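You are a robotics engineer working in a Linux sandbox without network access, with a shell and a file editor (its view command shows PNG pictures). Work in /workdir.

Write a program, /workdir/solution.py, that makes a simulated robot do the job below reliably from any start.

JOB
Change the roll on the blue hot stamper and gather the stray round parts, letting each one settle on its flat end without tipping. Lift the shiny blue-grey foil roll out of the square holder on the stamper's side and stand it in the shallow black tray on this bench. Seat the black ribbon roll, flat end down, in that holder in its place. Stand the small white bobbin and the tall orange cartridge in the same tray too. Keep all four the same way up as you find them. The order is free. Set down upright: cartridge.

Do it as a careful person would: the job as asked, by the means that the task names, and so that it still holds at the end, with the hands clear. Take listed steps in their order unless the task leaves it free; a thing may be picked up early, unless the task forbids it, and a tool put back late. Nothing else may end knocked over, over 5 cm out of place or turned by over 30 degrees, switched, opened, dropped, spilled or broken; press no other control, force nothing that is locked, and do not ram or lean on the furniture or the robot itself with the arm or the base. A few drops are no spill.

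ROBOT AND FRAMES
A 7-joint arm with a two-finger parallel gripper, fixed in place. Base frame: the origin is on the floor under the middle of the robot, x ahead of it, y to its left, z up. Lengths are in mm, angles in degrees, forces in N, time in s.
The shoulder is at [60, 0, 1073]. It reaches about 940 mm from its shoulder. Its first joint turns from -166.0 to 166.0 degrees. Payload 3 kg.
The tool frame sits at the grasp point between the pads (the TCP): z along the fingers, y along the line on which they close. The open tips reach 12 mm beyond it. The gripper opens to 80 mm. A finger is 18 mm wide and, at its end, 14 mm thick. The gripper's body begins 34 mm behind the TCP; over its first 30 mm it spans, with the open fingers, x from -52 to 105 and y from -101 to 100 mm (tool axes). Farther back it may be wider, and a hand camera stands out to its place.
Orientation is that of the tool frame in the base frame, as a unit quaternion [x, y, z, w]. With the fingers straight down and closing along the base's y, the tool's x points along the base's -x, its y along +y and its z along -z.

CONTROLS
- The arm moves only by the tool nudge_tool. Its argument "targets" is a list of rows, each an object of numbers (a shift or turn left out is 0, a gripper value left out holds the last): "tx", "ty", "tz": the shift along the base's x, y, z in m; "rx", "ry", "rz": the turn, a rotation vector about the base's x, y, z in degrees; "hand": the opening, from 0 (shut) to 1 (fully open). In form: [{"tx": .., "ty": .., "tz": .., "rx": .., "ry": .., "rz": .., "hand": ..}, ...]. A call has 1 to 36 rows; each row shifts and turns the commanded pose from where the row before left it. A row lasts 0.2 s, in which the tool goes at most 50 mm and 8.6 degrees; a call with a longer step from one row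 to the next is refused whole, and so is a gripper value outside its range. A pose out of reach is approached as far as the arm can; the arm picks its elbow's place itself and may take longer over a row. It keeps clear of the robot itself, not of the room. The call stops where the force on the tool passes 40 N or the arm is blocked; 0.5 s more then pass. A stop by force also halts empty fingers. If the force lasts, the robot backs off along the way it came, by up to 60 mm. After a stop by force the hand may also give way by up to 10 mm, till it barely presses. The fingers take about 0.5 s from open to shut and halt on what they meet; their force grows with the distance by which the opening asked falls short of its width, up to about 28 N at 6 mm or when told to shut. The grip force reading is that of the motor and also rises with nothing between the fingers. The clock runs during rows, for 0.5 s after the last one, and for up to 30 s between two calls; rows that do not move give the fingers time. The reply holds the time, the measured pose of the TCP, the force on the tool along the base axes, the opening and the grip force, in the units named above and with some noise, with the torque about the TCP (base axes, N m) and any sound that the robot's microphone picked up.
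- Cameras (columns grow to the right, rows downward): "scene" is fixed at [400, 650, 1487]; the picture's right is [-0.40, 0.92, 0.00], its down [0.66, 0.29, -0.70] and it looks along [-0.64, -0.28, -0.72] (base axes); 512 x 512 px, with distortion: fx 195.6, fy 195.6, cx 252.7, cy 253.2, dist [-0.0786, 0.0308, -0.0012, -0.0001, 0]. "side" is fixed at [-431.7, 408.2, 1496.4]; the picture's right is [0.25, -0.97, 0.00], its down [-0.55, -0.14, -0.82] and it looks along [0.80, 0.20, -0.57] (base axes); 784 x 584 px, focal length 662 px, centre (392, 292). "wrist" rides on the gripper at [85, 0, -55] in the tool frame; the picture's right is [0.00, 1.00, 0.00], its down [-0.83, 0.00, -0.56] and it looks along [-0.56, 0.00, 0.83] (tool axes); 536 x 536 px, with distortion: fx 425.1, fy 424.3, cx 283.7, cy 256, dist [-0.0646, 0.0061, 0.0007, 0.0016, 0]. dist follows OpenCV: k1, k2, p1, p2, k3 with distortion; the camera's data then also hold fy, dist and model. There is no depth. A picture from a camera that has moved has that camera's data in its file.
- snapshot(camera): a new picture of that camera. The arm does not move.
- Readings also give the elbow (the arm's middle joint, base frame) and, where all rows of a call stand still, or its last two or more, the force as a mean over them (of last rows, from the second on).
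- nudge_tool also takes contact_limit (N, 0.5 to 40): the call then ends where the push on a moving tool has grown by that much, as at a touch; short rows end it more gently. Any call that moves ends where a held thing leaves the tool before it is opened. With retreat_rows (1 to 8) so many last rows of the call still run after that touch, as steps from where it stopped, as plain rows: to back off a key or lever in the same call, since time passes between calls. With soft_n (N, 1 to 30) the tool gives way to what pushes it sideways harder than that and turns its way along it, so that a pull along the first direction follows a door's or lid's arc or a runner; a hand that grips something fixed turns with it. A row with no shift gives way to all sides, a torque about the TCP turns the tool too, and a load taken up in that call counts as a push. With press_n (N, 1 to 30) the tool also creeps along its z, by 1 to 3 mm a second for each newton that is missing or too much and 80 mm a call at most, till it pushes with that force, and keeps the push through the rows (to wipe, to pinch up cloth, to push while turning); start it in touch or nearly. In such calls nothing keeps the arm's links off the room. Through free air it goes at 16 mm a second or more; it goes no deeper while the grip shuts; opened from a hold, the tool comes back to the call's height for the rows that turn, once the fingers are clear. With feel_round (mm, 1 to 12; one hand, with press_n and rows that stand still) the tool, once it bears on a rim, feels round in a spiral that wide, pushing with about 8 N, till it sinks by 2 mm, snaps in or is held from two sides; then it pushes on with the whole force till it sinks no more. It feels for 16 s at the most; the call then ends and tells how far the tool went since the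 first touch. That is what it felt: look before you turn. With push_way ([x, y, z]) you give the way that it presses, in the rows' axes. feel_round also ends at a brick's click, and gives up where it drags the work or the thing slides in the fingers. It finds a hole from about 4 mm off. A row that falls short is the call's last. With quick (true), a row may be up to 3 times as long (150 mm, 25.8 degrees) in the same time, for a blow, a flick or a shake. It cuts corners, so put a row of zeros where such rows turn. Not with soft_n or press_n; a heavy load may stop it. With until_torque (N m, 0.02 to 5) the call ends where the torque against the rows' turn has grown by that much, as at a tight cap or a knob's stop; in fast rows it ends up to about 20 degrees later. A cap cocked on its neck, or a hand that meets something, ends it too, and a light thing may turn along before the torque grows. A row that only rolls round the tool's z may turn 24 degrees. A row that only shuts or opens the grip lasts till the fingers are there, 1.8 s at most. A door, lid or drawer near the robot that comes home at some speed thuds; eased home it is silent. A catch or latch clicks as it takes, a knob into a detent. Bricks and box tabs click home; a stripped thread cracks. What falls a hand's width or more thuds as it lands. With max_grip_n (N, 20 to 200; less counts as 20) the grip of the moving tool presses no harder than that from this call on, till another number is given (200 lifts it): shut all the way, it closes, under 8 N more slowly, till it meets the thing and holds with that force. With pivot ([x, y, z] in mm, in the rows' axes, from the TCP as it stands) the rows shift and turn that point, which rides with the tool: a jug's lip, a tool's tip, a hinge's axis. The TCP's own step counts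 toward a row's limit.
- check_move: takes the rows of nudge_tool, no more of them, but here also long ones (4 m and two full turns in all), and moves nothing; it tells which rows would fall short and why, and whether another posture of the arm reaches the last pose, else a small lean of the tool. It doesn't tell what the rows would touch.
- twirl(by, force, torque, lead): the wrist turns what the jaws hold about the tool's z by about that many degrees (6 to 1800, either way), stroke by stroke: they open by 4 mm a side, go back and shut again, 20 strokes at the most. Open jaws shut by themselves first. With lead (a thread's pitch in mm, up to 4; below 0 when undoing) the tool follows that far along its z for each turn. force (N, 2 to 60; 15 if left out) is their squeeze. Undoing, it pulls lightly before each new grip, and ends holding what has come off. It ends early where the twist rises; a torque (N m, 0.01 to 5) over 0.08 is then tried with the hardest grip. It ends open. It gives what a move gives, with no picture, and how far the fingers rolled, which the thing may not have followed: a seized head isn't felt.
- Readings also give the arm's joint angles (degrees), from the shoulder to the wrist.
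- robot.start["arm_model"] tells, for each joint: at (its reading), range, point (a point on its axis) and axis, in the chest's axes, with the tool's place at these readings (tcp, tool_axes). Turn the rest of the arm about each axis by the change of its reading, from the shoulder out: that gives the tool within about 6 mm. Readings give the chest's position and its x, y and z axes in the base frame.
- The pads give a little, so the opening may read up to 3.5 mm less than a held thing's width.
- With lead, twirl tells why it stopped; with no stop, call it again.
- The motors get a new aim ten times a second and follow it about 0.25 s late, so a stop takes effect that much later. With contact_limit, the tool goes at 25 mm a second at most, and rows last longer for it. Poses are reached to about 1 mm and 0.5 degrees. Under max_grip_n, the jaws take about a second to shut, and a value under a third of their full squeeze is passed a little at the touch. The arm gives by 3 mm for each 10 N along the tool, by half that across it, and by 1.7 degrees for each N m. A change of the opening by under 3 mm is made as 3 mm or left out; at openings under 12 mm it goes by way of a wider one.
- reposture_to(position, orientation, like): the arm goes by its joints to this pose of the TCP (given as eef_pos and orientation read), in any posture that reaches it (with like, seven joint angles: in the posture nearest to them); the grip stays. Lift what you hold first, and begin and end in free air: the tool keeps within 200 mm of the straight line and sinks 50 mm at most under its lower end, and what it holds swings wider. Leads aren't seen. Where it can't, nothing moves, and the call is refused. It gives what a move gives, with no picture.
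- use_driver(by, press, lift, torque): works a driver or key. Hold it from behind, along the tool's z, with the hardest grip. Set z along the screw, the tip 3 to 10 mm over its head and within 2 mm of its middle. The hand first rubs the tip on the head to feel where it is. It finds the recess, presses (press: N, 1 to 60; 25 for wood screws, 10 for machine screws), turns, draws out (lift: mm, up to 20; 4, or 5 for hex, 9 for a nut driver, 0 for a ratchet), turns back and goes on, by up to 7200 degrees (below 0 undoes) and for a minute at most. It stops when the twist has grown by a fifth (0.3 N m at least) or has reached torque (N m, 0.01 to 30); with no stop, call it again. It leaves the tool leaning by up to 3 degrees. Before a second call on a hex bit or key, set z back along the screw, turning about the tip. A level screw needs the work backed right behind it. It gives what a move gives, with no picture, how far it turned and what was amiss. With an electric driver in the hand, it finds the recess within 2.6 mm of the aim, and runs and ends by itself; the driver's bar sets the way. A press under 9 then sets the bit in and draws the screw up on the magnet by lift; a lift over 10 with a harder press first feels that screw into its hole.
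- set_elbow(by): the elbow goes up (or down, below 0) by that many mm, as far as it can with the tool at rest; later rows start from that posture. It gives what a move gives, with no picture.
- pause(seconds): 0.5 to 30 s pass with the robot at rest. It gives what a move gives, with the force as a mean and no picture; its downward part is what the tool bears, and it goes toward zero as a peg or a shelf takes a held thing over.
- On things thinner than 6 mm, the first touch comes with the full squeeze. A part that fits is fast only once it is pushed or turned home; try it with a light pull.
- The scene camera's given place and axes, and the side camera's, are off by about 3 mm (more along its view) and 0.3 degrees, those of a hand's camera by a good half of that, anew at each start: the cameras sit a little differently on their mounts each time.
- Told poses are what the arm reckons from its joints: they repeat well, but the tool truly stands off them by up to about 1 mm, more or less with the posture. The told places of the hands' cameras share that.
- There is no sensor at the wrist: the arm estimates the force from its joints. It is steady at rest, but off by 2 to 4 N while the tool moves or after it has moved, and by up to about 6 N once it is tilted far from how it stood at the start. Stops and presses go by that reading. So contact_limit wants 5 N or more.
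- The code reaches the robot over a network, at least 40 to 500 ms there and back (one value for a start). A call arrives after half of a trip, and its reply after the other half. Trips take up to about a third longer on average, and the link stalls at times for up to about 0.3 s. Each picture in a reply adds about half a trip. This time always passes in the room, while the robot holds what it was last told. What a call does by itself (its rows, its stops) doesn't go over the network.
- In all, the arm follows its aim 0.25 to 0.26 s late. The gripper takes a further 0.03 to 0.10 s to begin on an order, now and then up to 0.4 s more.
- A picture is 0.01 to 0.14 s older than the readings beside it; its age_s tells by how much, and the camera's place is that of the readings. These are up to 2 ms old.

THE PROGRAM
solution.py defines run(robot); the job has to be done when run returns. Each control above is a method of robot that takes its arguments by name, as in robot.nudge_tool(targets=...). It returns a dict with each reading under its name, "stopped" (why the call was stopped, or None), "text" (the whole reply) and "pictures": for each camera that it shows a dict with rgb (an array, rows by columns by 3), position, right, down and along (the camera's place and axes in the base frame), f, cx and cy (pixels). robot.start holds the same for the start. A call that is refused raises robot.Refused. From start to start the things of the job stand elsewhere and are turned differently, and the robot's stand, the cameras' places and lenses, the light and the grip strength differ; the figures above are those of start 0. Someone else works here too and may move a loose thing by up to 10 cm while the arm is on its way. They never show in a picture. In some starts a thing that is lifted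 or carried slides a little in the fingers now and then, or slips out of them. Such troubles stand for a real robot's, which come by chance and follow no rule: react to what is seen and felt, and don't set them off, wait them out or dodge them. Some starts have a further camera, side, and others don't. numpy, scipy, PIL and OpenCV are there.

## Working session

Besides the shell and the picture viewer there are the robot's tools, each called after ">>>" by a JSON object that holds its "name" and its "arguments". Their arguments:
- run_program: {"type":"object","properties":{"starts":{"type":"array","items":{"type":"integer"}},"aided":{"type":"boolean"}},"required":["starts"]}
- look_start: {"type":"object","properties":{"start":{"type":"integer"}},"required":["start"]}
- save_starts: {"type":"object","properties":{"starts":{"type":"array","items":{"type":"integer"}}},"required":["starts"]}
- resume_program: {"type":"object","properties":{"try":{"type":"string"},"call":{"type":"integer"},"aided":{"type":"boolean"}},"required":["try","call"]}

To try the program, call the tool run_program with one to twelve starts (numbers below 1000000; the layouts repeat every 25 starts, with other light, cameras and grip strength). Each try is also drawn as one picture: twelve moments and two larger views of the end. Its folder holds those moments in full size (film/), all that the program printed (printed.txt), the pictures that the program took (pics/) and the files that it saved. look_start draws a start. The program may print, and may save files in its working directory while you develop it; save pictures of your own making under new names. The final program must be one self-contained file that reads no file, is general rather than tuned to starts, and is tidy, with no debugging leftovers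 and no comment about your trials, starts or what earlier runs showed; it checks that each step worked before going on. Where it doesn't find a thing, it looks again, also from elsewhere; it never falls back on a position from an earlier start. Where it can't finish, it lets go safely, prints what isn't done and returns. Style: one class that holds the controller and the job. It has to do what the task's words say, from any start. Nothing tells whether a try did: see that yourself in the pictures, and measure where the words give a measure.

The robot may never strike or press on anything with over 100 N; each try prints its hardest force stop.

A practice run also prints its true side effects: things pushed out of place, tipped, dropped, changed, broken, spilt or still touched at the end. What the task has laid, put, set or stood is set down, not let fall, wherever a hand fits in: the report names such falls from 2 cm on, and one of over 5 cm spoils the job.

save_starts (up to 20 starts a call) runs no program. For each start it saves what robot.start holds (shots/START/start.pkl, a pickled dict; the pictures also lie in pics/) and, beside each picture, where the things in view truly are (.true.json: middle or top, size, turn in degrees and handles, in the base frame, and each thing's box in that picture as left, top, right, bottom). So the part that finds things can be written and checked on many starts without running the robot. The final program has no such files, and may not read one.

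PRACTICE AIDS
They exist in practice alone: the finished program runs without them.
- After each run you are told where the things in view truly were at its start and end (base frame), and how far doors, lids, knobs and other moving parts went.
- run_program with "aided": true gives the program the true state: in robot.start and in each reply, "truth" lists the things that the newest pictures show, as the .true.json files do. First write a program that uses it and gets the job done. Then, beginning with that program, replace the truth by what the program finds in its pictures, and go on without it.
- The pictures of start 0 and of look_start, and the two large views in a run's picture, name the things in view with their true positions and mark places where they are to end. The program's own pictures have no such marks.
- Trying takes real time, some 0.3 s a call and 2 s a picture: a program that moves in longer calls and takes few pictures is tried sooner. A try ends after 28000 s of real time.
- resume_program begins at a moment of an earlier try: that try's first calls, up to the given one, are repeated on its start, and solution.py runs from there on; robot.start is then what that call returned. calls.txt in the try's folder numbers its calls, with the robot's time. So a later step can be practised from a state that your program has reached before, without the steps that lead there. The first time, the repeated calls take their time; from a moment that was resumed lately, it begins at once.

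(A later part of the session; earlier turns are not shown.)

```bash
cd /workdir; ls; wc -l src/*.py; cat src/a_head.py
```

```text
build.sh
caltest.py
cellov.py
celltest.py
chk.sh
dev.py
ed.py
explore_base.py
fromfinal.py
geom.py
heat.py
heat2.py
inhand.py
kin.py
logs.py
model.py
mont.py
ortho.py
ov.py
parttest.py
pics
plantest.py
plot.py
randtest.py
replay.py
res.py
runs
seams.py
shots
solution.py
src
src_v1
src_v2
start0
starttest.py
summ.py
summ2.py
t1.py
t2.py
t3.py
t4.py
t5.py
t6.py
util.py
why.py
  223 src/a_head.py
  597 src/b_plan.py
   88 src/c_move.py
  154 src/d_see.py
   51 src/devtail.py
   92 src/e_cell.py
  222 src/f_parts.py
  183 src/g_look.py
  259 src/h_job.py
    4 src/tail.py
 1873 total
"""Change the hot stamper's roll and stand the stray round parts in the tray.

Lengths are in mm and angles in degrees. The work is done in the cell frame: its origin is on
the floor under the middle of the roll holder, x runs along the bench toward the second
machine, y toward the back of the bench, z up. Where the cell stands is found in the pictures.

A tool pose is (x, y, z, azimuth, lean). The fingers always close along a level line; azimuth
is the direction of the hand's camera side, and lean tips the hand's back toward that side.
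"""
from collections import namedtuple
from contextlib import suppress

import cv2
import numpy as np
from scipy import ndimage
from scipy.spatial.transform import Rotation

UP = np.array([0.0, 0.0, 1.0])

# The furniture. Boxes are (x0, x1, y0, y1, z0, z1).
BENCH_Z = 743.0
BENCH = (-265, 935, -325, 275, 660, BENCH_Z)
HOLDER = (-35, 35, -35, 35, 945, 975.5)
HOLDER_FLOOR, HOLDER_WALL = 963.0, 4.0
MACHINE_PLACES = ((0, 0), (610, 70))
MACHINE = (
    *((-251, 1, -274 + 9.5 * i, 205, 743, 790 + 7 * i) for i in range(7)),  # base, sloping in front
    (-43, -17, -262, -232, 743, 827),    # buttons
    (-233, -207, -262, -232, 743, 827),
    (-170, -80, -258, -232, 743, 824),
    (-236, -14, -186, 95, 824, 845),     # table
    (-233, -17, -172, 0, 824, 863),      # guides
    (-190, -60, -115, 15, 824, 885),     # nest
    (-242, -8, -60, 35, 824, 905),       # clamps
    (-204, -46, 10, 34, 824, 1115),      # guide rods
    (-201, -49, 55, 190, 824, 1115),     # column
    (-184, -66, -115, 52, 995, 1115),    # hot head
    (-202, -48, -154, 190, 1115, 1294),  # housing
    (-185, -68, -177, -154, 1160, 1205),  # dials
    (-147, -103, -87, -43, 1292, 1435),  # stroke screw
)
MACHINE_MIDDLE = -125
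HOSE = (
    (-48, -15, 35, 65, 1090, 1142), (-21, -7, 33, 44, 1040, 1095), (-12, -5, 36, 52, 1010, 1046),
    (-14, -5, 45, 64, 975, 1018), (-25, -7, 56, 84, 925, 980), (-48, -18, 76, 112, 865, 932),
)
SURROUNDINGS = (
    (-450, 1050, 255, 400, 743, 1600),   # notices behind the bench
    (-450, -255, -250, 400, 743, 1600),  # post and notice on its left
    (900, 1050, -340, 400, 743, 1600),   # posts on its right
    (-450, 1050, -330, 400, 1540, 1600),  # lamp
)
# Edges of a machine that show well: the button panel, the table and the base.
MACHINE_EDGES = (
    ((-240, -267, 786), (-10, -267, 786)), ((-240, -214, 829), (-10, -214, 829)),
    ((-230, -185, 842.5), (-20, -185, 842.5)), ((-245, -272, 770), (-5, -272, 770)),
    *(((x, -265, 787.5), (x, -216, 827.5)) for x in (-243, -7.5)),
    *(((x, -205, 830), (x, 0, 830)) for x in (-250.3, 0.3)),
    *(((x, -260, 767), (x, 100, 767)) for x in (-250.3, 0.3)),
)
BENCH_EDGES = [((x, -324, BENCH_Z), (x + 290, -324, BENCH_Z)) for x in (-250, 40, 330, 620)]
TRAY_HALF = np.array([75.0, 85.0])
TRAY_TOP, TRAY_FLOOR, TRAY_WALL = 765.0, 747.0, 4.0

# depth: how far under its top the pads take it. drums: the cylinders (radius, from, to) that
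# make it up, along its axis from the middle. core: the radii of the card core in a roll's ends.
Part = namedtuple("Part", "radius height depth colour drums core")
PARTS = {
    "foil roll": Part(28.0, 40.0, 10.5, None, ((27.7, -20.2, 20.2),), (11.7, 13.9)),
    "ribbon roll": Part(27.0, 40.0, 10.5, "black", ((26.7, -20.2, 20.2),), (11.7, 13.9)),
    "bobbin": Part(19.5, 32.0, 12.0, "white", ((19.7, -16, -13), (9, -13, 13), (19.7, 13, 16)), ()),
    "cartridge": Part(18.5, 106.0, 19.0, "orange", ((15.7, -53, 48.2), (18.7, 48.2, 53)), ()),
}

# Low parts go first: in the tray they are least in the way of the hand.
GOALS = {"bobbin": "tray", "foil roll": "tray", "ribbon roll": "holder", "cartridge": "tray"}

# The arm: modified Denavit-Hartenberg rows (a, d, alpha, sign, offset), and spheres
# (x, y, z, radius) that wrap each link. Link 7 is the tool.
JOINTS = ((0, 0, 0, 1, 0), (0, 0, -90, 1, 0), (0, 316, 90, 1, 0), (82.5, 0, 90, -1, 0),
          (-82.5, 384, -90, 1, 0), (0, 0, 90, -1, 180), (88, 0, 90, 1, 45))
FLANGE_TO_TOOL = (135.0, 207.0)
LEAST_ELBOW_BEND = 36.0
# The ranges of the joints in which the arm is drawn in over its shoulder, clear of the mast.
DRAWN_IN = ((-150, -80, -40, 55, -40, 50, -130), (150, -25, 40, 125, 40, 140, 130))
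OPEN_SPACE = (180, -240, 1130)  # a place for the tool, high between the machines
LINK_SPHERES = {
    2: [(0, 0, -80, 62), (40, 30, -20, 62), (82, 20, 0, 60), (82, 60, 0, 58)],
    3: [(0, 0, 20, 60), (0, 0, 60, 58), (-40, 30, 20, 60), (-82, 80, 0, 62)],
    4: [(0, 0, -240, 60), (0, 10, -200, 60), (0, 45, -165, 52), (0, 70, -130, 44),
        (0, 85, -90, 42), (0, 88, -50, 44), (0, 80, 0, 55), (0, 45, 0, 55)],
    5: [(0, 0, 0, 56), (45, 5, 5, 54), (88, 40, 0, 49), (88, 5, 0, 52), (88, -25, 0, 49)],
    6: [(0, 0, 78, 48), (30, 30, 82, 35), (48, 48, 82, 35)],
}
HAND_SPHERES = (
    [(x, y, -45, 14) for x in (-11, 11) for y in (-91, -68, -45, -22, 0, 22, 45, 68, 91)]
    + [(0, y, -76, 32) for y in (-74, -37, 0, 37, 74)] + [(0, 88, -108, 21)]
    + [(-40, y, z, 14) for y in (-6, 6) for z in (-53, -72)]
    + [(93, y, -65, 18) for y in (-8, 8)] + [(62, 0, -79, 12)])
FINGER_SPHERES = [(x, 7, z, 7.5) for x in (-3, 3) for z in (5.5, -4)] + [(0, 14, -21, 13)]
FINGER_CORNER = np.array([9.0, 0.0, 9.35])
CAMERA_PLACE = np.array([85.0, 0.0, -55.0])
CAMERA_AXES = np.array([(0, 1, 0), (-0.827, 0, -0.562), (-0.562, 0, 0.827)]).T
# The outline of a finger's dark pad in the tool frame, with y counted from the pad's face.
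PAD_SEAMS = (((9, 9, 9), (9, 9, -5.6)), ((8.5, 8, -5.6), (-9, 8, -5.6)),
             ((9, 1, 9.35), (9, 12, 9.35)), ((-8.45, 1, -5.6), (-8.45, 9, -5.6)))
LINK_MARGIN, HAND_MARGIN, FINGER_MARGIN, LOAD_MARGIN = 14.0, 6.0, 2.5, 7.0
TIPPING_MARGIN = 5.0  # kept from the standing cartridge on top of these
# The robot's own body in the base frame: upright capsules (x, y, z0, z1, radius) and its plate.
BODY_CAPSULES = (
    (60, 0, 740, 1073, 100),        # column
    (-160, 165, 740, 1590, 40),     # mast
    (-160, 165, 1530, 1560, 95),    # its head
)
BODY_PLATE = (-200, 170, -135, 235, 600, 745)

# What the hand is like on a stretch: its opening, a part that is no obstacle to it, and the
# spheres that wrap what it carries.
Hand = namedtuple("Hand", "opening ignore load", defaults=(None, None))
# A way through tool poses, the posture in which it ends, and which start and end it joins.
Way = namedtuple("Way", "cost poses joints start end")
# A picture: its camera's place and axes in the base frame, its lens, its edges and colours, and
# the readings beside it if it is the hand camera's.
View = namedtuple("View", "eye axes focal centre lens edges colours reading")
# A part as found in a picture: how much of it is in sight and how well that agrees with it.
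Sighting = namedtuple("Sighting", "middle axis share edges colour")
BLURS = (1.0, 2.0, 4.0, 8.0)  # pixels

# Points that the hand's camera is aimed at when things are searched for, and from how far.
OVERVIEW = ((180, -90, BENCH_Z), 520)
HOLDER_VIEW = ((0, 0, 1003), 260)
SEARCH_VIEWS = (
    ((470, -265, BENCH_Z), 400), ((180, 110, BENCH_Z), 430), ((-110, -300, BENCH_Z), 380),
    ((70, -130, BENCH_Z), 340), ((290, -130, BENCH_Z), 340), ((740, -170, BENCH_Z), 430),
)

CAUTIONS = (1.0, 0.6, 0.3)    # shares of the margins with which a plan is sought, in turn
SHALLOW_DEPTHS = (3.0, -1.0)  # for a part that stands too close to a machine for a full grasp
MOST_STEPS, MOST_SETBACKS = 70, 20  # in all, and for one part
GRIP_FORCE = 40.0
FULL_OPEN = 80.0
STAND_OFF = 80.0    # from where the hand goes straight in to a grasp
ROLL_STROKE = 44.0  # how far the fingertips draw across a lying part to roll it
HOVER = 32.0        # how high a part's foot is lifted: enough to pass the tray's rim
FIELD_ORIGIN, FIELD_END, FIELD_STEP = np.array([-450, -560, 620]), (1050, 330, 1580), 6.0


class Setback(Exception):
    """A step did not work out."""


def turn_z(angle):
    """Rotation matrices about the upright axis."""
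    return Rotation.from_rotvec(np.multiply.outer(angle, UP), degrees=True).as_matrix()


def wrap(angle, period=360.0):
    """The equivalent angle nearest to zero."""
    return (angle + period / 2) % period - period / 2


def tool_axes(pose):
    """Rotation matrices of tool poses."""
    azimuth, lean = np.radians(pose[..., 3]), np.radians(pose[..., 4])
    ca, sa, cl, sl = np.cos(azimuth), np.sin(azimuth), np.cos(lean), np.sin(lean)
    rows = [[ca * cl, sa, -ca * sl], [sa * cl, -ca, -sa * sl], [-sl, 0 * sl, -cl]]
    return np.stack([np.stack(row, -1) for row in rows], -2)


def shifted(pose, offset):
    """Tool poses moved by an offset without turning."""
    offset = np.asarray(offset, float)
    return pose + np.concatenate([offset, np.zeros(offset.shape[:-1] + (2,))], -1)


def backed_off(pose, distance):
    """Tool poses drawn back along their fingers."""
    return shifted(pose, -distance * tool_axes(pose)[..., 2])


def walls(half_x, half_y, thickness, low, high):
    """The four walls of an open box round the z axis."""
    return [
        *((-half_x, half_x, y, y + thickness, low, high) for y in (-half_y, half_y - thickness)),
        *((x, x + thickness, -half_y, half_y, low, high) for x in (-half_x, half_x - thickness)),
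    ]


def box_distance(points, box):
    """Signed distance of points from a box."""
    box = np.asarray(box, np.float32)
    gap = np.maximum(box[::2] - points, points - box[1::2])
    return np.sqrt((np.maximum(gap, 0) ** 2).sum(-1)) + np.minimum(gap.max(-1), 0)


class RollChanger:
    """The controller and the job."""

    def __init__(self, robot):
        self.robot = robot
        self.reading = robot.start
        model = robot.start["arm_model"]
        self.limits = np.array(model["range"], float).T
        self.shoulder = np.add(robot.start["chest position"], model["point"][0])
        self.random = np.random.default_rng(0)
        self.field = self.distance_field()
        self.cell_origin, self.cell_axes = np.zeros(3), np.eye(3)
        self.camera_shift, self.camera_turn = np.zeros(3), np.eye(3)
        self.holder = None   # x, y of the foil roll as it was seen standing in the holder
        self.tray = None     # x, y, heading
        self.parts = {}      # name: (middle, axis)
        self.unsure = {"tray", *PARTS}   # what has to be seen before the job goes on
        self.missing = set(self.unsure)  # what has to be searched for
        self.dropped = set()  # parts that have slipped out of the fingers
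        self.fallen = set()   # those of them that have not been set down since
        self.held = None
        self.hold = None     # middle and axis of the held part in the tool frame
        self.grip = 0.0      # the opening at which it was held when last seen
        self.bad_grasps = []
        self.holder_misses = 0
        self.vain_eyes = []  # where the camera has been in the present search
        self.setbacks = dict.fromkeys(PARTS, 0)
        self.caution = 1.0   # the share of the margins that is kept
```

```bash
cd /workdir; cat src/b_plan.py; cat starttest.py
```

```text
    # ------------------------------------------------------------------ arm model

    def to_cell(self, points):
        return (np.asarray(points, float) - self.cell_origin) @ self.cell_axes

    def to_tray(self, points):
        return (points[..., :2] - self.tray[:2]) @ turn_z(self.tray[2])[:2, :2]

    def joints(self):
        return np.array(self.reading["joint angles"], float)

    def tool_rotation(self):
        return self.cell_axes.T @ Rotation.from_quat(self.reading["orientation"]).as_matrix()

    def pose(self):
        """The measured tool pose."""
        axes = self.tool_rotation()
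        azimuth = np.arctan2(axes[0, 1], -axes[1, 1])
        lean = np.arctan2(-axes[2, 0], -axes[2, 2])
        return np.r_[self.to_cell(self.reading["eef_pos"]), np.degrees([azimuth, lean])]

    def link_frames(self, joints):
        """Frames of the seven links and the tool, for a batch of postures."""
        frame = np.eye(4)
        frame[:3, :3], frame[:3, 3] = self.cell_axes.T, self.to_cell(self.shoulder)
        frames = np.empty((len(joints), 8, 4, 4))
        for i, (a, d, alpha, sign, offset) in enumerate(JOINTS):
            angle = np.radians(sign * joints[:, i] + offset)
            c, s = np.cos(angle), np.sin(angle)
            ca, sa = np.cos(np.radians(alpha)), np.sin(np.radians(alpha))
            step = np.zeros((len(joints), 4, 4))
            step[:, 0, 0], step[:, 1, 0], step[:, 2, 0] = c, s * ca, s * sa
            step[:, 0, 1], step[:, 1, 1], step[:, 2, 1] = -s, c * ca, c * sa
            step[:, :, 2], step[:, :, 3] = (0, -sa, ca, 0), (a, -sa * d, ca * d, 1)
            frames[:, i] = frame = frame @ step
        tool = np.eye(4)
        tool[:3, :3], tool[2, 3] = turn_z(FLANGE_TO_TOOL[0]), FLANGE_TO_TOOL[1]
        frames[:, 7] = frame @ tool
        return frames

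    @staticmethod
    def jacobian(frames):
        axes = frames[:, :7, :3, 2] * np.array([row[3] for row in JOINTS])[:, None]
        arms = (frames[:, 7:, :3, 3] - frames[:, :7, :3, 3]) / 1000
        return np.concatenate([np.cross(axes, arms), axes], -1).swapaxes(1, 2)

    def follow(self, joints, path):
        """Postures and frames that the arm, moving its joints least, takes along paths."""
        frames = self.link_frames(joints)
        goals = tool_axes(path)
        all_joints, all_frames = [], []
        for t in range(path.shape[1]):
            turn = np.cross(frames[:, 7, :3, :3], goals[:, t], axis=1).sum(-1) / 2
            error = np.concatenate([(path[:, t, :3] - frames[:, 7, :3, 3]) / 1000, turn], -1)
            jac = self.jacobian(frames)
            gram = jac @ jac.swapaxes(1, 2) + 2e-5 * np.eye(6)
            step = np.degrees(jac.swapaxes(1, 2) @ np.linalg.solve(gram, error[..., None]))[..., 0]
            joints = joints + step / np.maximum(1, np.abs(step).max(1, keepdims=True) / 20)
            frames = self.link_frames(joints)
            all_joints.append(joints)
            all_frames.append(frames)
        return np.stack(all_joints, 1), np.stack(all_frames, 1)

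    # ------------------------------------------------------------------ clearance

    @staticmethod
    def furniture():
        left_hose = [(2 * MACHINE_MIDDLE - x1, 2 * MACHINE_MIDDLE - x0, *rest)
                     for x0, x1, *rest in HOSE]
        machines = [np.add(box, (x, x, y, y, 0, 0))
                    for x, y in MACHINE_PLACES for box in (*MACHINE, *HOSE, *left_hose)]
        return [BENCH, HOLDER, *machines]

    def distance_field(self):
        """Signed distance from the furniture on a grid."""
        grid = np.ix_(*[np.arange(a, b, FIELD_STEP, dtype=np.float32)
                        for a, b in zip(FIELD_ORIGIN, FIELD_END)])
        field = np.float32(np.inf)
        for box in np.array([*self.furniture(), *SURROUNDINGS], np.float32):
            gaps = [np.maximum(box[2 * i] - g, g - box[2 * i + 1]) for i, g in enumerate(grid)]
            outside = np.sqrt(sum(np.maximum(gap, 0) ** 2 for gap in gaps))
            inside = np.minimum(np.maximum(np.maximum(gaps[0], gaps[1]), gaps[2]), 0)
            field = np.minimum(field, outside + inside)
        return field

    def room_distance(self, points, ignore):
        """Distance of points from the furniture, the tray's walls and the other parts."""
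        shape, points = points.shape[:-1], points.reshape(-1, 3)
        cells = ((points - FIELD_ORIGIN) / FIELD_STEP).T
        distance = ndimage.map_coordinates(self.field, cells, order=1, mode="nearest")
        near = np.flatnonzero(points[:, 2] < TRAY_TOP + 120)
        if self.tray is not None:
            gap = np.abs(self.to_tray(points[near])) - (TRAY_HALF - TRAY_WALL / 2)
            rim = np.hypot(*np.maximum(gap, 0).T) - np.minimum(gap.max(-1), 0) - TRAY_WALL / 2
            wall = np.hypot(np.maximum(rim, 0), np.maximum(points[near, 2] - TRAY_TOP, 0))
            distance[near] = np.minimum(distance[near], wall)
        for name, (middle, axis) in self.parts.items():
            if name != ignore:
                near = np.flatnonzero(points[:, 2] < middle[2] + 170)
                berth = TIPPING_MARGIN * axis[2] * (name == "cartridge")
                distance[near] = np.minimum(distance[near],
                                            self.part_distance(name, points[near]) - berth)
        return distance.reshape(shape)

    def part_distance(self, name, points):
        middle, axis = self.parts[name]
        offset = points - middle
        along = offset @ axis
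        across = np.sqrt(np.maximum((offset ** 2).sum(-1) - along ** 2, 0))
        gap = np.stack([across - PARTS[name].radius, abs(along) - PARTS[name].height / 2])
        return np.hypot(*np.maximum(gap, 0)) + np.minimum(gap.max(0), 0)

    def body_distance(self, points):
        """Distance of points from the robot's own column, mast and plate."""
        points = points @ self.cell_axes.T.astype(np.float32) + self.cell_origin.astype(np.float32)
        distance = box_distance(points, BODY_PLATE)
        for x, y, low, high, radius in BODY_CAPSULES:
            rise = points[..., 2] - np.clip(points[..., 2], low, high)
            gap = np.sqrt((points[..., 0] - x) ** 2 + (points[..., 1] - y) ** 2 + rise ** 2)
            distance = np.minimum(distance, gap - radius)
        return distance

    def load_spheres(self, name, hold):
        """Spheres in the tool frame that wrap a part held like this."""
        part, (middle, axis) = PARTS[name], hold
        levels = np.linspace(-1, 1, 2 + int(part.height // 50)) * (part.height / 2 - 7)
        points = self.circles([(part.radius - 7, level) for level in levels], 8)[0]
        return np.c_[middle + points @ self.part_frames(axis), np.full(len(points), 9.0)]

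    def slack(self, frames, hand):
        """Room left beyond its margin for each sphere of the arm, the hand and the load."""
        fingers = [(x, side * (y + hand.opening / 2), z, radius)
                   for x, y, z, radius in FINGER_SPHERES for side in (1, -1)]
        groups = [(link, spheres, LINK_MARGIN) for link, spheres in LINK_SPHERES.items()]
        groups += [(7, HAND_SPHERES, HAND_MARGIN), (7, fingers, FINGER_MARGIN)]
        if hand.load is not None:
            groups.append((7, hand.load[:, None], LOAD_MARGIN))
        points, reach = [], []
        for link, spheres, margin in groups:
            frame, spheres = frames[:, :, link].astype(np.float32), np.array(spheres, np.float32)
            points.append(spheres[..., :3] @ frame[..., :3, :3].swapaxes(-1, -2)
                          + frame[..., None, :3, 3])
            reach.append(spheres[..., 3].reshape(-1, spheres.shape[-2])[0] + self.caution * margin)
        points = np.concatenate(points, 2)
        distance = np.minimum(self.room_distance(points, hand.ignore), self.body_distance(points))
        return distance - np.concatenate(reach)

    @staticmethod
    def bench_room(points):
        """How far points are, seen from above, from the machines and the bench's front edge."""
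        level = points * (1, 1, 0) + BENCH_Z * UP
        to_bases = [box_distance(level - (x, y, 0), (*MACHINE[0][:4], 0, 2000))
                    for x, y in MACHINE_PLACES]
        return np.min([*to_bases, level[..., 1] - BENCH[2]], 0)

    def open_room(self, name, points):
        """How much bare bench a part would have round it at these points."""
        room = np.minimum(self.bench_room(points), self.gaps(name, points[:, :2]) + 25)
        return np.minimum(room, (np.abs(self.to_tray(points)) - TRAY_HALF).max(1) + 15)

    def fall_risk(self, tool, hand):
        """How badly a load would fall from these tool frames: least from low over bare bench."""
        points = hand.load[:, None, :, :3] @ tool[..., :3, :3].swapaxes(-1, -2)
        points += tool[..., None, :3, 3]
        height = points[..., 2].min(2) - hand.load[0, 0, 3] - TRAY_FLOOR
        high = 1 - np.exp(-np.maximum(height - HOVER, 0) / 35)
        room = self.open_room(hand.ignore, points.mean(2).reshape(-1, 3))
        return high + (0.2 + high) * np.clip((80 - room) / 50, 0, 1).reshape(high.shape)

    # ------------------------------------------------------------------ planning

    @staticmethod
    def subdivided(ways, steps):
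        """A batch of ways with each leg cut into so many steps."""
        share = np.arange(1, steps + 1)[:, None] / steps
        path = ways[:, :-1, None] * (1 - share) + ways[:, 1:, None] * share
        return np.concatenate([ways[:, :1], path.reshape(len(ways), -1, ways.shape[-1])], 1)

    def rate(self, joints, poses, steps, hand, leaving=False):
        """Costs and last postures of ways through tool poses; infinite where one is not safe.

        A way that is leaving a tight place may begin inside the margins if it gains room.
        """
        path = self.subdivided(poses, steps)
        postures, frames = self.follow(joints, path)
        moves = np.abs(np.diff(path, axis=1, prepend=path[:, :1]))
        moves = np.linalg.norm(moves[..., :3], axis=-1) + 2 * moves[..., 3:].sum(-1)
        travel = np.cumsum(moves, 1)[..., None]
        slack = self.slack(frames, hand)
        play = np.minimum(postures - self.limits[0], self.limits[1] - postures)
        play -= 5 * self.caution - 2
        play[..., 3] = np.minimum(play[..., 3], postures[..., 3] - LEAST_ELBOW_BEND)
        leaving = np.reshape(leaving, (-1, 1, 1))
        slack += leaving * np.maximum(0, 1 - slack[:, :1] - 0.1 * travel)
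        play += leaving * np.maximum(0, 1 - play[:, :1] - 0.01 * travel)
        crowding = np.exp(-np.clip(slack, 0, 100) / 8).sum(-1)
        strain = np.exp(-np.clip(play, 0, 100) / 6).sum(-1)
        turns = np.abs(np.diff(postures, axis=1, prepend=postures[:, :1]))
        whip = (turns.max(-1) / (moves + 2)).max(1)
        cost = (((crowding + 2 * strain) * moves).sum(1) / 100 + travel[:, -1, 0] / 400
                + turns.sum((1, 2)) / 250 + 6 * np.maximum(whip - 0.7, 0))
        if hand.load is not None:
            cost += (self.fall_risk(frames[:, :, 7], hand) * moves).sum(1) / 40
        missed = np.linalg.norm(frames[:, :, 7, :3, 3] - path[..., :3], axis=-1) - 0.2 * moves
        safe = (slack.min((1, 2)) >= 0) & (play.min((1, 2)) >= 0) & (missed.max(1) < 2) & (whip < 2)
        return np.where(safe, cost, np.inf), postures[:, -1]

    def bearing(self, poses):
        """Direction from the shoulder to the wrist."""
        offset = backed_off(poses, FLANGE_TO_TOOL[1])[..., :2] - self.to_cell(self.shoulder)[:2]
        return np.degrees(np.arctan2(offset[..., 1], offset[..., 0]))

    def plain_postures(self, poses):
        """Elbow-up postures that reach tool poses."""
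        bearing = self.bearing(poses)
        joints = np.tile([0.0, -10, 0, 115, 0, 75, 0], (len(poses), 1))
        joints[:, 0] = wrap(bearing + np.degrees(np.arctan2(*self.cell_axes[1::-1, 0])))
        joints[:, 6] = bearing + 180 - poses[:, 3]
        home = np.c_[self.link_frames(joints)[:, 7, :3, 3], poses[:, 3], np.zeros(len(poses))]
        share = np.minimum(np.arange(1, 13) / 9, 1)[:, None]
        joints = self.follow(joints, home[:, None] * (1 - share) + poses[:, None] * share)[0][:, -1]
        roll_middle = self.limits[:, 6].mean()
        joints[:, 6] = roll_middle + wrap(joints[:, 6] - roll_middle)
        return joints

    def rate_ends(self, ends, hand):
        """Costs of the short ways with which a move may end, gone through in a plain posture."""
        return self.rate(self.plain_postures(ends[:, 0]), ends, 4, hand)[0]

    def favourites(self, costs, count):
        """Indices drawn at random with a liking for low costs."""
        spread = self.random.choice((0.7, 2.0, 6.0), (count, 1))
        return np.argmin(costs - spread * self.random.gumbel(size=(count, len(costs))), 1)

    def unwound(self, ends, poses, joints):
        """The ends with azimuths to which the wrist can turn from these poses."""
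        turn = wrap(ends[:, 0, 3] - poses[:, 3])
        roll = joints[:, 6] + wrap(self.bearing(ends[:, 0]) - self.bearing(poses)) - turn
        roll += self.random.normal(0, 25, len(roll)) - self.limits[:, 6].mean()
        ends = ends.copy()
        ends[..., 3] += (poses[:, 3] + turn + 360 * np.round(roll / 360) - ends[:, 0, 3])[:, None]
        return ends

    def detours(self, poses, goals, loaded):
        """Random poses between poses and goals, drawn toward the open space over the bench."""
        count = len(poses)
        share = np.clip(self.random.uniform(-0.3, 1.3, (count, 5)), 0, 1)
        share[:, 1] = share[:, 0]
        via = poses + (goals - poses) * share
        hub = self.random.normal((185, -200, 930), (70, 120, 100), (count, 3))
        boldness = self.random.random((count, 1))
        via[:, :3] += (hub - via[:, :3]) * boldness * self.random.random((count, 3))
        via[:, 2] += self.random.uniform(0, 50, count)
        if loaded:
            low = np.minimum(poses[:, 2], goals[:, 2]) + self.random.uniform(0, 12, count)
            via[::3, 2] = low[::3]
        else:
            via[:, 4] *= 1 - boldness[:, 0] * self.random.random(count)
        return via

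    def search(self, starts, ends, end_costs, hand, last_hand, rounds=(3, 9), count=120):
        """Safe ways from the starts through the ends, cheapest first, found by growing a tree.

        end_costs has one row a start, and hand.load one entry a start. last_hand is the hand
        on the stretches of an end.
        """
        if not np.isfinite(end_costs).any():
            return []
        tree = [Way(way.cost, way.poses[-1:], way.joints, i, None) for i, way in enumerate(starts)]
        least, found = end_costs.min(1), []
        for done in range(rounds[1]):
            if found and done >= rounds[0]:
                break
            depth = np.array([len(way.poses) for way in tree])
            rank = np.array([way.cost + least[way.start] for way in tree])
            branches = [tree[i] for i in self.favourites(rank - 1.5 * np.minimum(depth, done + 1),
                                                         2 * count)]
< truncated lines 279-345 >
...ch([self.here()], ends, end_costs[None], hand, last_hand)
        return self.first_clear(ways, ends, hand, last_hand)

    # ------------------------------------------------------------------ grasps and places

    def fits_in_tray(self, name, point, margin=0.0):
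        return (np.abs(self.to_tray(point)) < TRAY_HALF - PARTS[name].radius - margin).all()

    def gaps(self, name, points):
        """Room between the part, if it stood at these points, and the other parts."""
        gaps = np.full(len(points), 200.0)
        for other, (middle, _) in self.parts.items():
            if other != name and middle[2] < HOLDER[4]:
                level = np.c_[points, np.full(len(points), middle[2])]
                gaps = np.minimum(gaps, self.part_distance(other, level) - PARTS[name].radius)
        return gaps

    def spots(self, name, place):
        """Points where the part may be set down, and what each costs.

        The place is the holder, the tray, the bench, or side: lying on the bench.
        """
        if place == "holder":
            middle = (0.0, 0.0) if self.holder is None else self.holder
            return np.array([[*middle, HOLDER_FLOOR]]), np.zeros(1)
        if place != "tray":
            points = np.array([(x, y) for x in range(120, 260, 30) for y in range(-260, 120, 30)])
            tray_gap = (np.abs(self.to_tray(points)) - TRAY_HALF).max(1) - PARTS[name].radius
            gaps = np.minimum(self.gaps(name, points), tray_gap)
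            gaps -= PARTS[name].height / 3 * (place == "side")
            away = np.linalg.norm(points - self.parts[name][0][:2], axis=1)
            costs = 9 * np.exp(-gaps / 40) + abs(points[:, 0] - 180) / 40 + 4 * np.exp(-away / 30)
            best = [i for i in np.argsort(costs)[:12] if gaps[i] > 15]
            return np.c_[points, np.full(len(points), BENCH_Z)][best], costs[best]
        grid = np.array([(x, y) for x in (-1, 0, 1) for y in (-1, -0.4, 0.4, 1)])
        local = grid * (TRAY_HALF - TRAY_WALL - PARTS[name].radius - 12)
        points = self.tray[:2] + local @ turn_z(self.tray[2])[:2, :2].T
        gaps = self.gaps(name, points)
        waiting = sum(other != name and GOALS[other] == "tray" for other in self.pending())
        costs = 6.0 * waiting * (1 - np.abs(grid)).sum(1) + 4 * np.exp(-gaps / 20)
        good = (gaps > 10) & (points[:, 1] > BENCH[2] + 20)
        return np.c_[points, np.full(len(points), TRAY_FLOOR)][good], costs[good]

    def stand_off(self):
        return max(self.caution, 0.55) * STAND_OFF

    @staticmethod
    def releasing(name):
        return Hand(2 * PARTS[name].radius + 12, name)

    @staticmethod
    def reaching(name):
        return Hand(min(2 * PARTS[name].radius + 22, FULL_OPEN), name)

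    def carrying(self, name, holds):
        return Hand(2 * PARTS[name].radius, name,
                    np.array([self.load_spheres(name, hold) for hold in holds]))

    def hand_now(self):
        if self.held:
            return self.carrying(self.held, [self.hold])
        return Hand(self.reading["grip_width"])

    @staticmethod
    def hold_at(placing, pose):
        """A part's middle and axis in the tool frame of this pose, once the fingers have shut."""
        middle, axis = np.array([placing[0] - pose[:3], placing[1]]) @ tool_axes(pose)
        axis *= (0, 1, 0) if abs(axis[1]) > 0.7 else (1, 0, 1)
        return middle * (1, 0, 1), axis / np.linalg.norm(axis)

    def setting_down(self, name, place, hold, feet, azimuths):
        """Poses over, at and away from each foot point that set a held part down on it."""
        part, (middle, axis) = PARTS[name], hold
        lean, rise = np.degrees(np.arctan2(-axis[0], -axis[2])), part.height / 2
        if place == "side":
            lean, rise = 0 if axis[1] else lean - np.copysign(90, lean), part.radius
        poses = np.array([[*foot, azimuth, lean] for foot in feet for azimuth in azimuths])
        poses = shifted(poses, rise * UP - tool_axes(poses) @ middle)
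        away = shifted(backed_off(poses, 0.8 * self.stand_off()), 0.2 * self.stand_off() * UP)
        return np.stack([shifted(poses, HOVER * UP), poses, away], 1)

    def place_ends(self, name, place, hold):
        """Ways down onto a place and back out, their costs, and the foot points they aim at."""
        if hold[1][1] and place != "side":
            raise Setback(f"the {name} is held by its ends")
        feet, spot_costs = self.spots(name, place)
        if not len(feet):
            raise Setback(f"no room for the {name}")
        azimuths = np.arange(0, 360, 5 if len(feet) == 1 else 20)
        ends = self.setting_down(name, place, hold, feet, azimuths)
        costs = self.rate_ends(ends, self.releasing(name)) + np.repeat(spot_costs, len(azimuths))
        if place == "side":
            toward_robot = -(tool_axes(ends[:, 1]) @ hold[1])[:, 1]
            costs[toward_robot < 0.8] = np.inf
        return ends, costs + (ends[:, 1, 4] / 42) ** 2, np.repeat(feet, len(azimuths), 0)

    def grasps(self, name, place, depth):
        """Poses that take the part by its flank, or by its ends if it is short and stays lying."""
        part, (middle, axis) = PARTS[name], self.parts[name]
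        point, most = middle + 2 * (1 - axis[2]) * UP, 155
        if place != "side":
            point, most = point + (part.height / 2 - depth) * axis, 90
        azimuths = np.degrees(np.arctan2(axis[1], axis[0])) + np.arange(0, 360, 10)
        poses = []
        for azimuth, (ahead, aside, rise) in zip(azimuths, axis @ turn_z(azimuths)):
            if abs(aside) < 0.25:
                leans = np.arange(-most, most + 1, 5) + np.degrees(np.arctan2(ahead, rise))
                poses += [(*point, azimuth, lean) for lean in leans if abs(lean) <= 65]
            elif abs(aside) > 0.97 and place == "side" and part.height < 2 * part.radius:
                poses += [(*point, azimuth, lean) for lean in range(-65, 66, 5)]
        return np.array(poses)

    def plan_fetch(self, name, place, depth):
        """A way to a grasp of the part from which it can also be carried to the place."""
        grasps = self.grasps(name, place, depth)
        holds = [self.hold_at(self.parts[name], grasp) for grasp in grasps]
        kinds = np.round([axis for _, axis in holds], 2) @ (1, 1e3, 1e6)
        ends = np.stack([backed_off(grasps, self.stand_off()), grasps,
                         shifted(grasps, max(self.caution, 0.6) * HOVER * UP)], 1)
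        last_hand = self.reaching(name)
        hand = last_hand._replace(ignore=None)
        costs = self.rate_ends(ends, last_hand) + (grasps[:, 4] / 42) ** 2
        for pose in self.bad_grasps:
            apart = grasps - pose
            apart[:, 3] = wrap(apart[:, 3])
            costs += 10 * np.exp(-(apart ** 2).sum(1) / 600)
        onward, onward_costs, onward_kinds = [], [], []
        for kind in np.unique(kinds[np.isfinite(costs)]):
            hold = holds[np.argmax(kinds == kind)]
            place_ends, place_costs, _ = self.place_ends(name, place, hold)
            costs[kinds == kind] += place_costs.min()
            onward.extend(place_ends)
            onward_costs.extend(place_costs)
            onward_kinds.extend([kind] * len(place_costs))
        ways = self.search([self.here()], ends, costs[None], hand, last_hand)
        by_grasp = {way.end: way for way in reversed(ways)}
        ways = sorted(by_grasp.values(), key=lambda way: way.cost)[:40]
        if not ways:
            raise Setback(f"no way to the {name}")
        fitting = kinds[[way.end for way in ways], None] == onward_kinds
        carries = self.search(ways, np.array(onward), np.where(fitting, onward_costs, np.inf),
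                              self.carrying(name, [holds[way.end] for way in ways]),
                              self.releasing(name))
        order = dict.fromkeys(carry.start for carry in carries)
        return self.first_clear([ways[i] for i in order], ends, hand, last_hand)

    def plan_carry(self, name, place):
        """A way to set the held part down at the place, and the foot point it aims at."""
        ends, costs, feet = self.place_ends(name, place, self.hold)
        hand, last_hand = self.hand_now(), self.releasing(name)
        way = self.plan(ends, costs, hand, last_hand)
        way = self.first_clear([self.polish(way, hand, last_hand), way], ends, hand, last_hand)
        return way, feet[way.end]

    def plan_roll(self, name):
        """A way that sets the shut fingertips on a lying part and rolls it toward open bench."""
        middle, axis = self.parts[name]
        sides = np.outer((1, -1), np.cross(UP, axis)) / np.hypot(*axis[:2])
        goals, inside = middle + ROLL_STROKE * sides, self.fits_in_tray(name, middle)
        hub = self.tray[:2] if inside else OVERVIEW[0][:2]
        merits = -np.linalg.norm(goals[:, :2] - hub, axis=1)
        ahead = sides[np.argmax(merits + (0 if inside else 3) * self.open_room(name, goals))]
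        poses = np.array([[*middle, azimuth, lean] for azimuth in range(0, 360, 15)
                          for lean in range(-55, 56, 10)])
        corners = FINGER_CORNER * np.c_[np.sign(poses[:, 4]), np.ones((len(poses), 2))]
        poses = shifted(poses, PARTS[name].radius * UP - 8 * ahead
                        - np.einsum("nij,nj->ni", tool_axes(poses), corners))
        ends = np.stack([shifted(backed_off(poses, 30), 15 * UP), poses,
                         shifted(poses, ROLL_STROKE * ahead)], 1)
        last_hand = Hand(0.0, name)
        costs = self.rate_ends(ends, last_hand) + (poses[:, 4] / 42) ** 2
        return self.plan(ends, costs, Hand(self.reaching(name).opening), last_hand)

    def plan_view(self, target, distance):
        """A way to a pose from which the hand's camera sees the target, best from a new side."""
        leans = self.pose()[4] + np.arange(-24, 25, 8) if self.held else np.arange(-50, 31, 8)
        poses = np.array([[0, 0, 0, azimuth, lean] for azimuth in range(0, 360, 15)
                          for lean in leans for _ in range(2)], float)
        axes = tool_axes(poses)
        along = axes @ CAMERA_AXES @ ((0, -0.26, 0.965) if self.held else UP)
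        eyes = target - distance * along * np.resize((1.0, 0.8), len(poses))[:, None]
        poses[:, :3] = eyes - axes @ CAMERA_PLACE
        sight = target + (eyes - target)[:, None] * np.linspace(0.15, 1, 12)[:, None]
        ends, hand = np.stack([poses, poses], 1), self.hand_now()
        last_hand = hand if self.held else Hand(FULL_OPEN)
        costs = (self.rate_ends(ends, last_hand) + 30 * (1 + along[:, 2])
                 + np.resize((0, 4), len(poses))
                 + 8 * np.exp(-self.room_distance(sight, self.held).min(1) / 20))
        for eye in self.vain_eyes:
            costs += 8 * np.exp(-np.linalg.norm(eyes - eye, axis=1) / 80)
        return self.plan(ends, costs, hand, last_hand).poses[:-1]

    def rate_sweeps(self, postures, steps):
        """Costs of ways by the joints through postures, and the least room that each leaves."""
        path = self.subdivided(postures, steps)
        frames = self.link_frames(path.reshape(-1, 7)).reshape(*path.shape[:2], 8, 4, 4)
        moves = np.linalg.norm(np.diff(path, axis=1, prepend=path[:, :1]), axis=-1)
        slack = self.slack(frames, self.hand_now())
        slack += np.maximum(0, 1 - slack[:, :1] - 0.3 * np.cumsum(moves, 1)[..., None])
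        room = slack.min(-1)
        crowding = 4 * np.exp(-np.maximum(room, 0) / 15) + np.maximum(-room, 0)
        return ((1 + crowding) * moves).sum(1) - 50 * np.minimum(room.min(1), 0), room.min(1)

    def plan_reposture(self, count=200):
        """Postures that lead, if need be round the mast, to a plain one in the open."""
        poses = np.array([[*OPEN_SPACE, azimuth, 0.0] for azimuth in range(0, 360, 30)])
        goals = self.plain_postures(poses)
        costs = self.rate_ends(np.stack([poses, poses], 1), self.hand_now())
        goal = goals[np.argmin(costs + abs(goals[:, 6] - self.joints()[6]))]
        trials = np.tile(np.linspace(self.joints(), goal, 5), (count, 1, 1))
        drawn_in = self.random.uniform(*DRAWN_IN, (count, 1, 7)) - trials[:, 2:3]
        drawn_in[..., 6] = 0
        trials[1:, 1:-1] += (drawn_in * self.random.uniform(0.3, 1, (count, 3, 1)))[1:]
        for size in np.geomspace(25, 3, 16):
            best = trials[np.argsort(self.rate_sweeps(trials, 8)[0])[:8]]
            trials = np.tile(best, (count // 8, 1, 1))
            shape = trials[8:, 1:-1].shape
            steps = self.random.normal(0, size, shape) * (self.random.random(shape) < 0.4)
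            trials[8:, 1:-1] = np.clip(trials[8:, 1:-1] + steps, *(self.limits + [[8], [-8]]))
        costs, rooms = self.rate_sweeps(best, 60)
        if rooms[costs.argmin()] < 0:
            raise Setback("no way to a better posture")
        return best[costs.argmin()]

    def cautiously(self, planner, *choices):
        """The first choice of arguments for which there is a plan, and the one with most room."""
        reason = Setback("nothing to plan")
        for choice in choices:
            for self.caution in CAUTIONS:
                try:
                    return planner(*choice), choice
                except Setback as setback:
                    reason = setback
        raise reason

    def plan_elbow(self):
        """By how much the elbow can safely rise with the tool at rest."""
        joints, pose = self.joints()[None], self.pose()[None, None]
        hand = self.hand_now()
        frames = self.link_frames(joints)
        first = top = frames[0, 3, 2, 3]
        least = min(self.slack(frames[None], hand).min(), 0) - 0.5
        for _ in range(120):
            idle = 2 * np.linalg.svd(self.jacobian(frames)[0])[2][-1]
            options, frames = self.follow(joints + [idle, -idle], np.repeat(pose, 2, 0))
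            best = np.argmax(frames[:, 0, 3, 2, 3])
            joints, frames = options[best], frames[best]
            play = np.minimum(joints - self.limits[0], self.limits[1] - joints).min()
            room = self.slack(frames[None], hand).min()
            if frames[0, 3, 2, 3] < top + 0.05 or play < 8 or room < least:
                break
            top = frames[0, 3, 2, 3]
        return top - first
from plantest import *
import os
np.set_printoptions(suppress=True,precision=0,linewidth=150)
for s in eval(sys.argv[1]):
    c=mk(s); out=''; t=time.time()
    try: c.cautiously(c.plan_view,(np.array(OVERVIEW[0],float),OVERVIEW[1])); out='' if c.caution==1 else f'view C{c.caution}'
    except Setback: out='NOVIEW'
    t=time.time()
    try:
        w,_=c.cautiously(c.plan_reposture,()); k,r=c.rate_sweeps(w[None],60); 
        if out or c.caution<1: out+=f' repost C{c.caution} cost {k[0]:.0f} room {r[0]:.0f} {time.time()-t:.1f}s\n{w}'
    except Setback: out+=' NOREPOST'
    if out: print(s,c.robot.start['eef_pos'],c.robot.start['elbow'],out,flush=True)
print('done')
```

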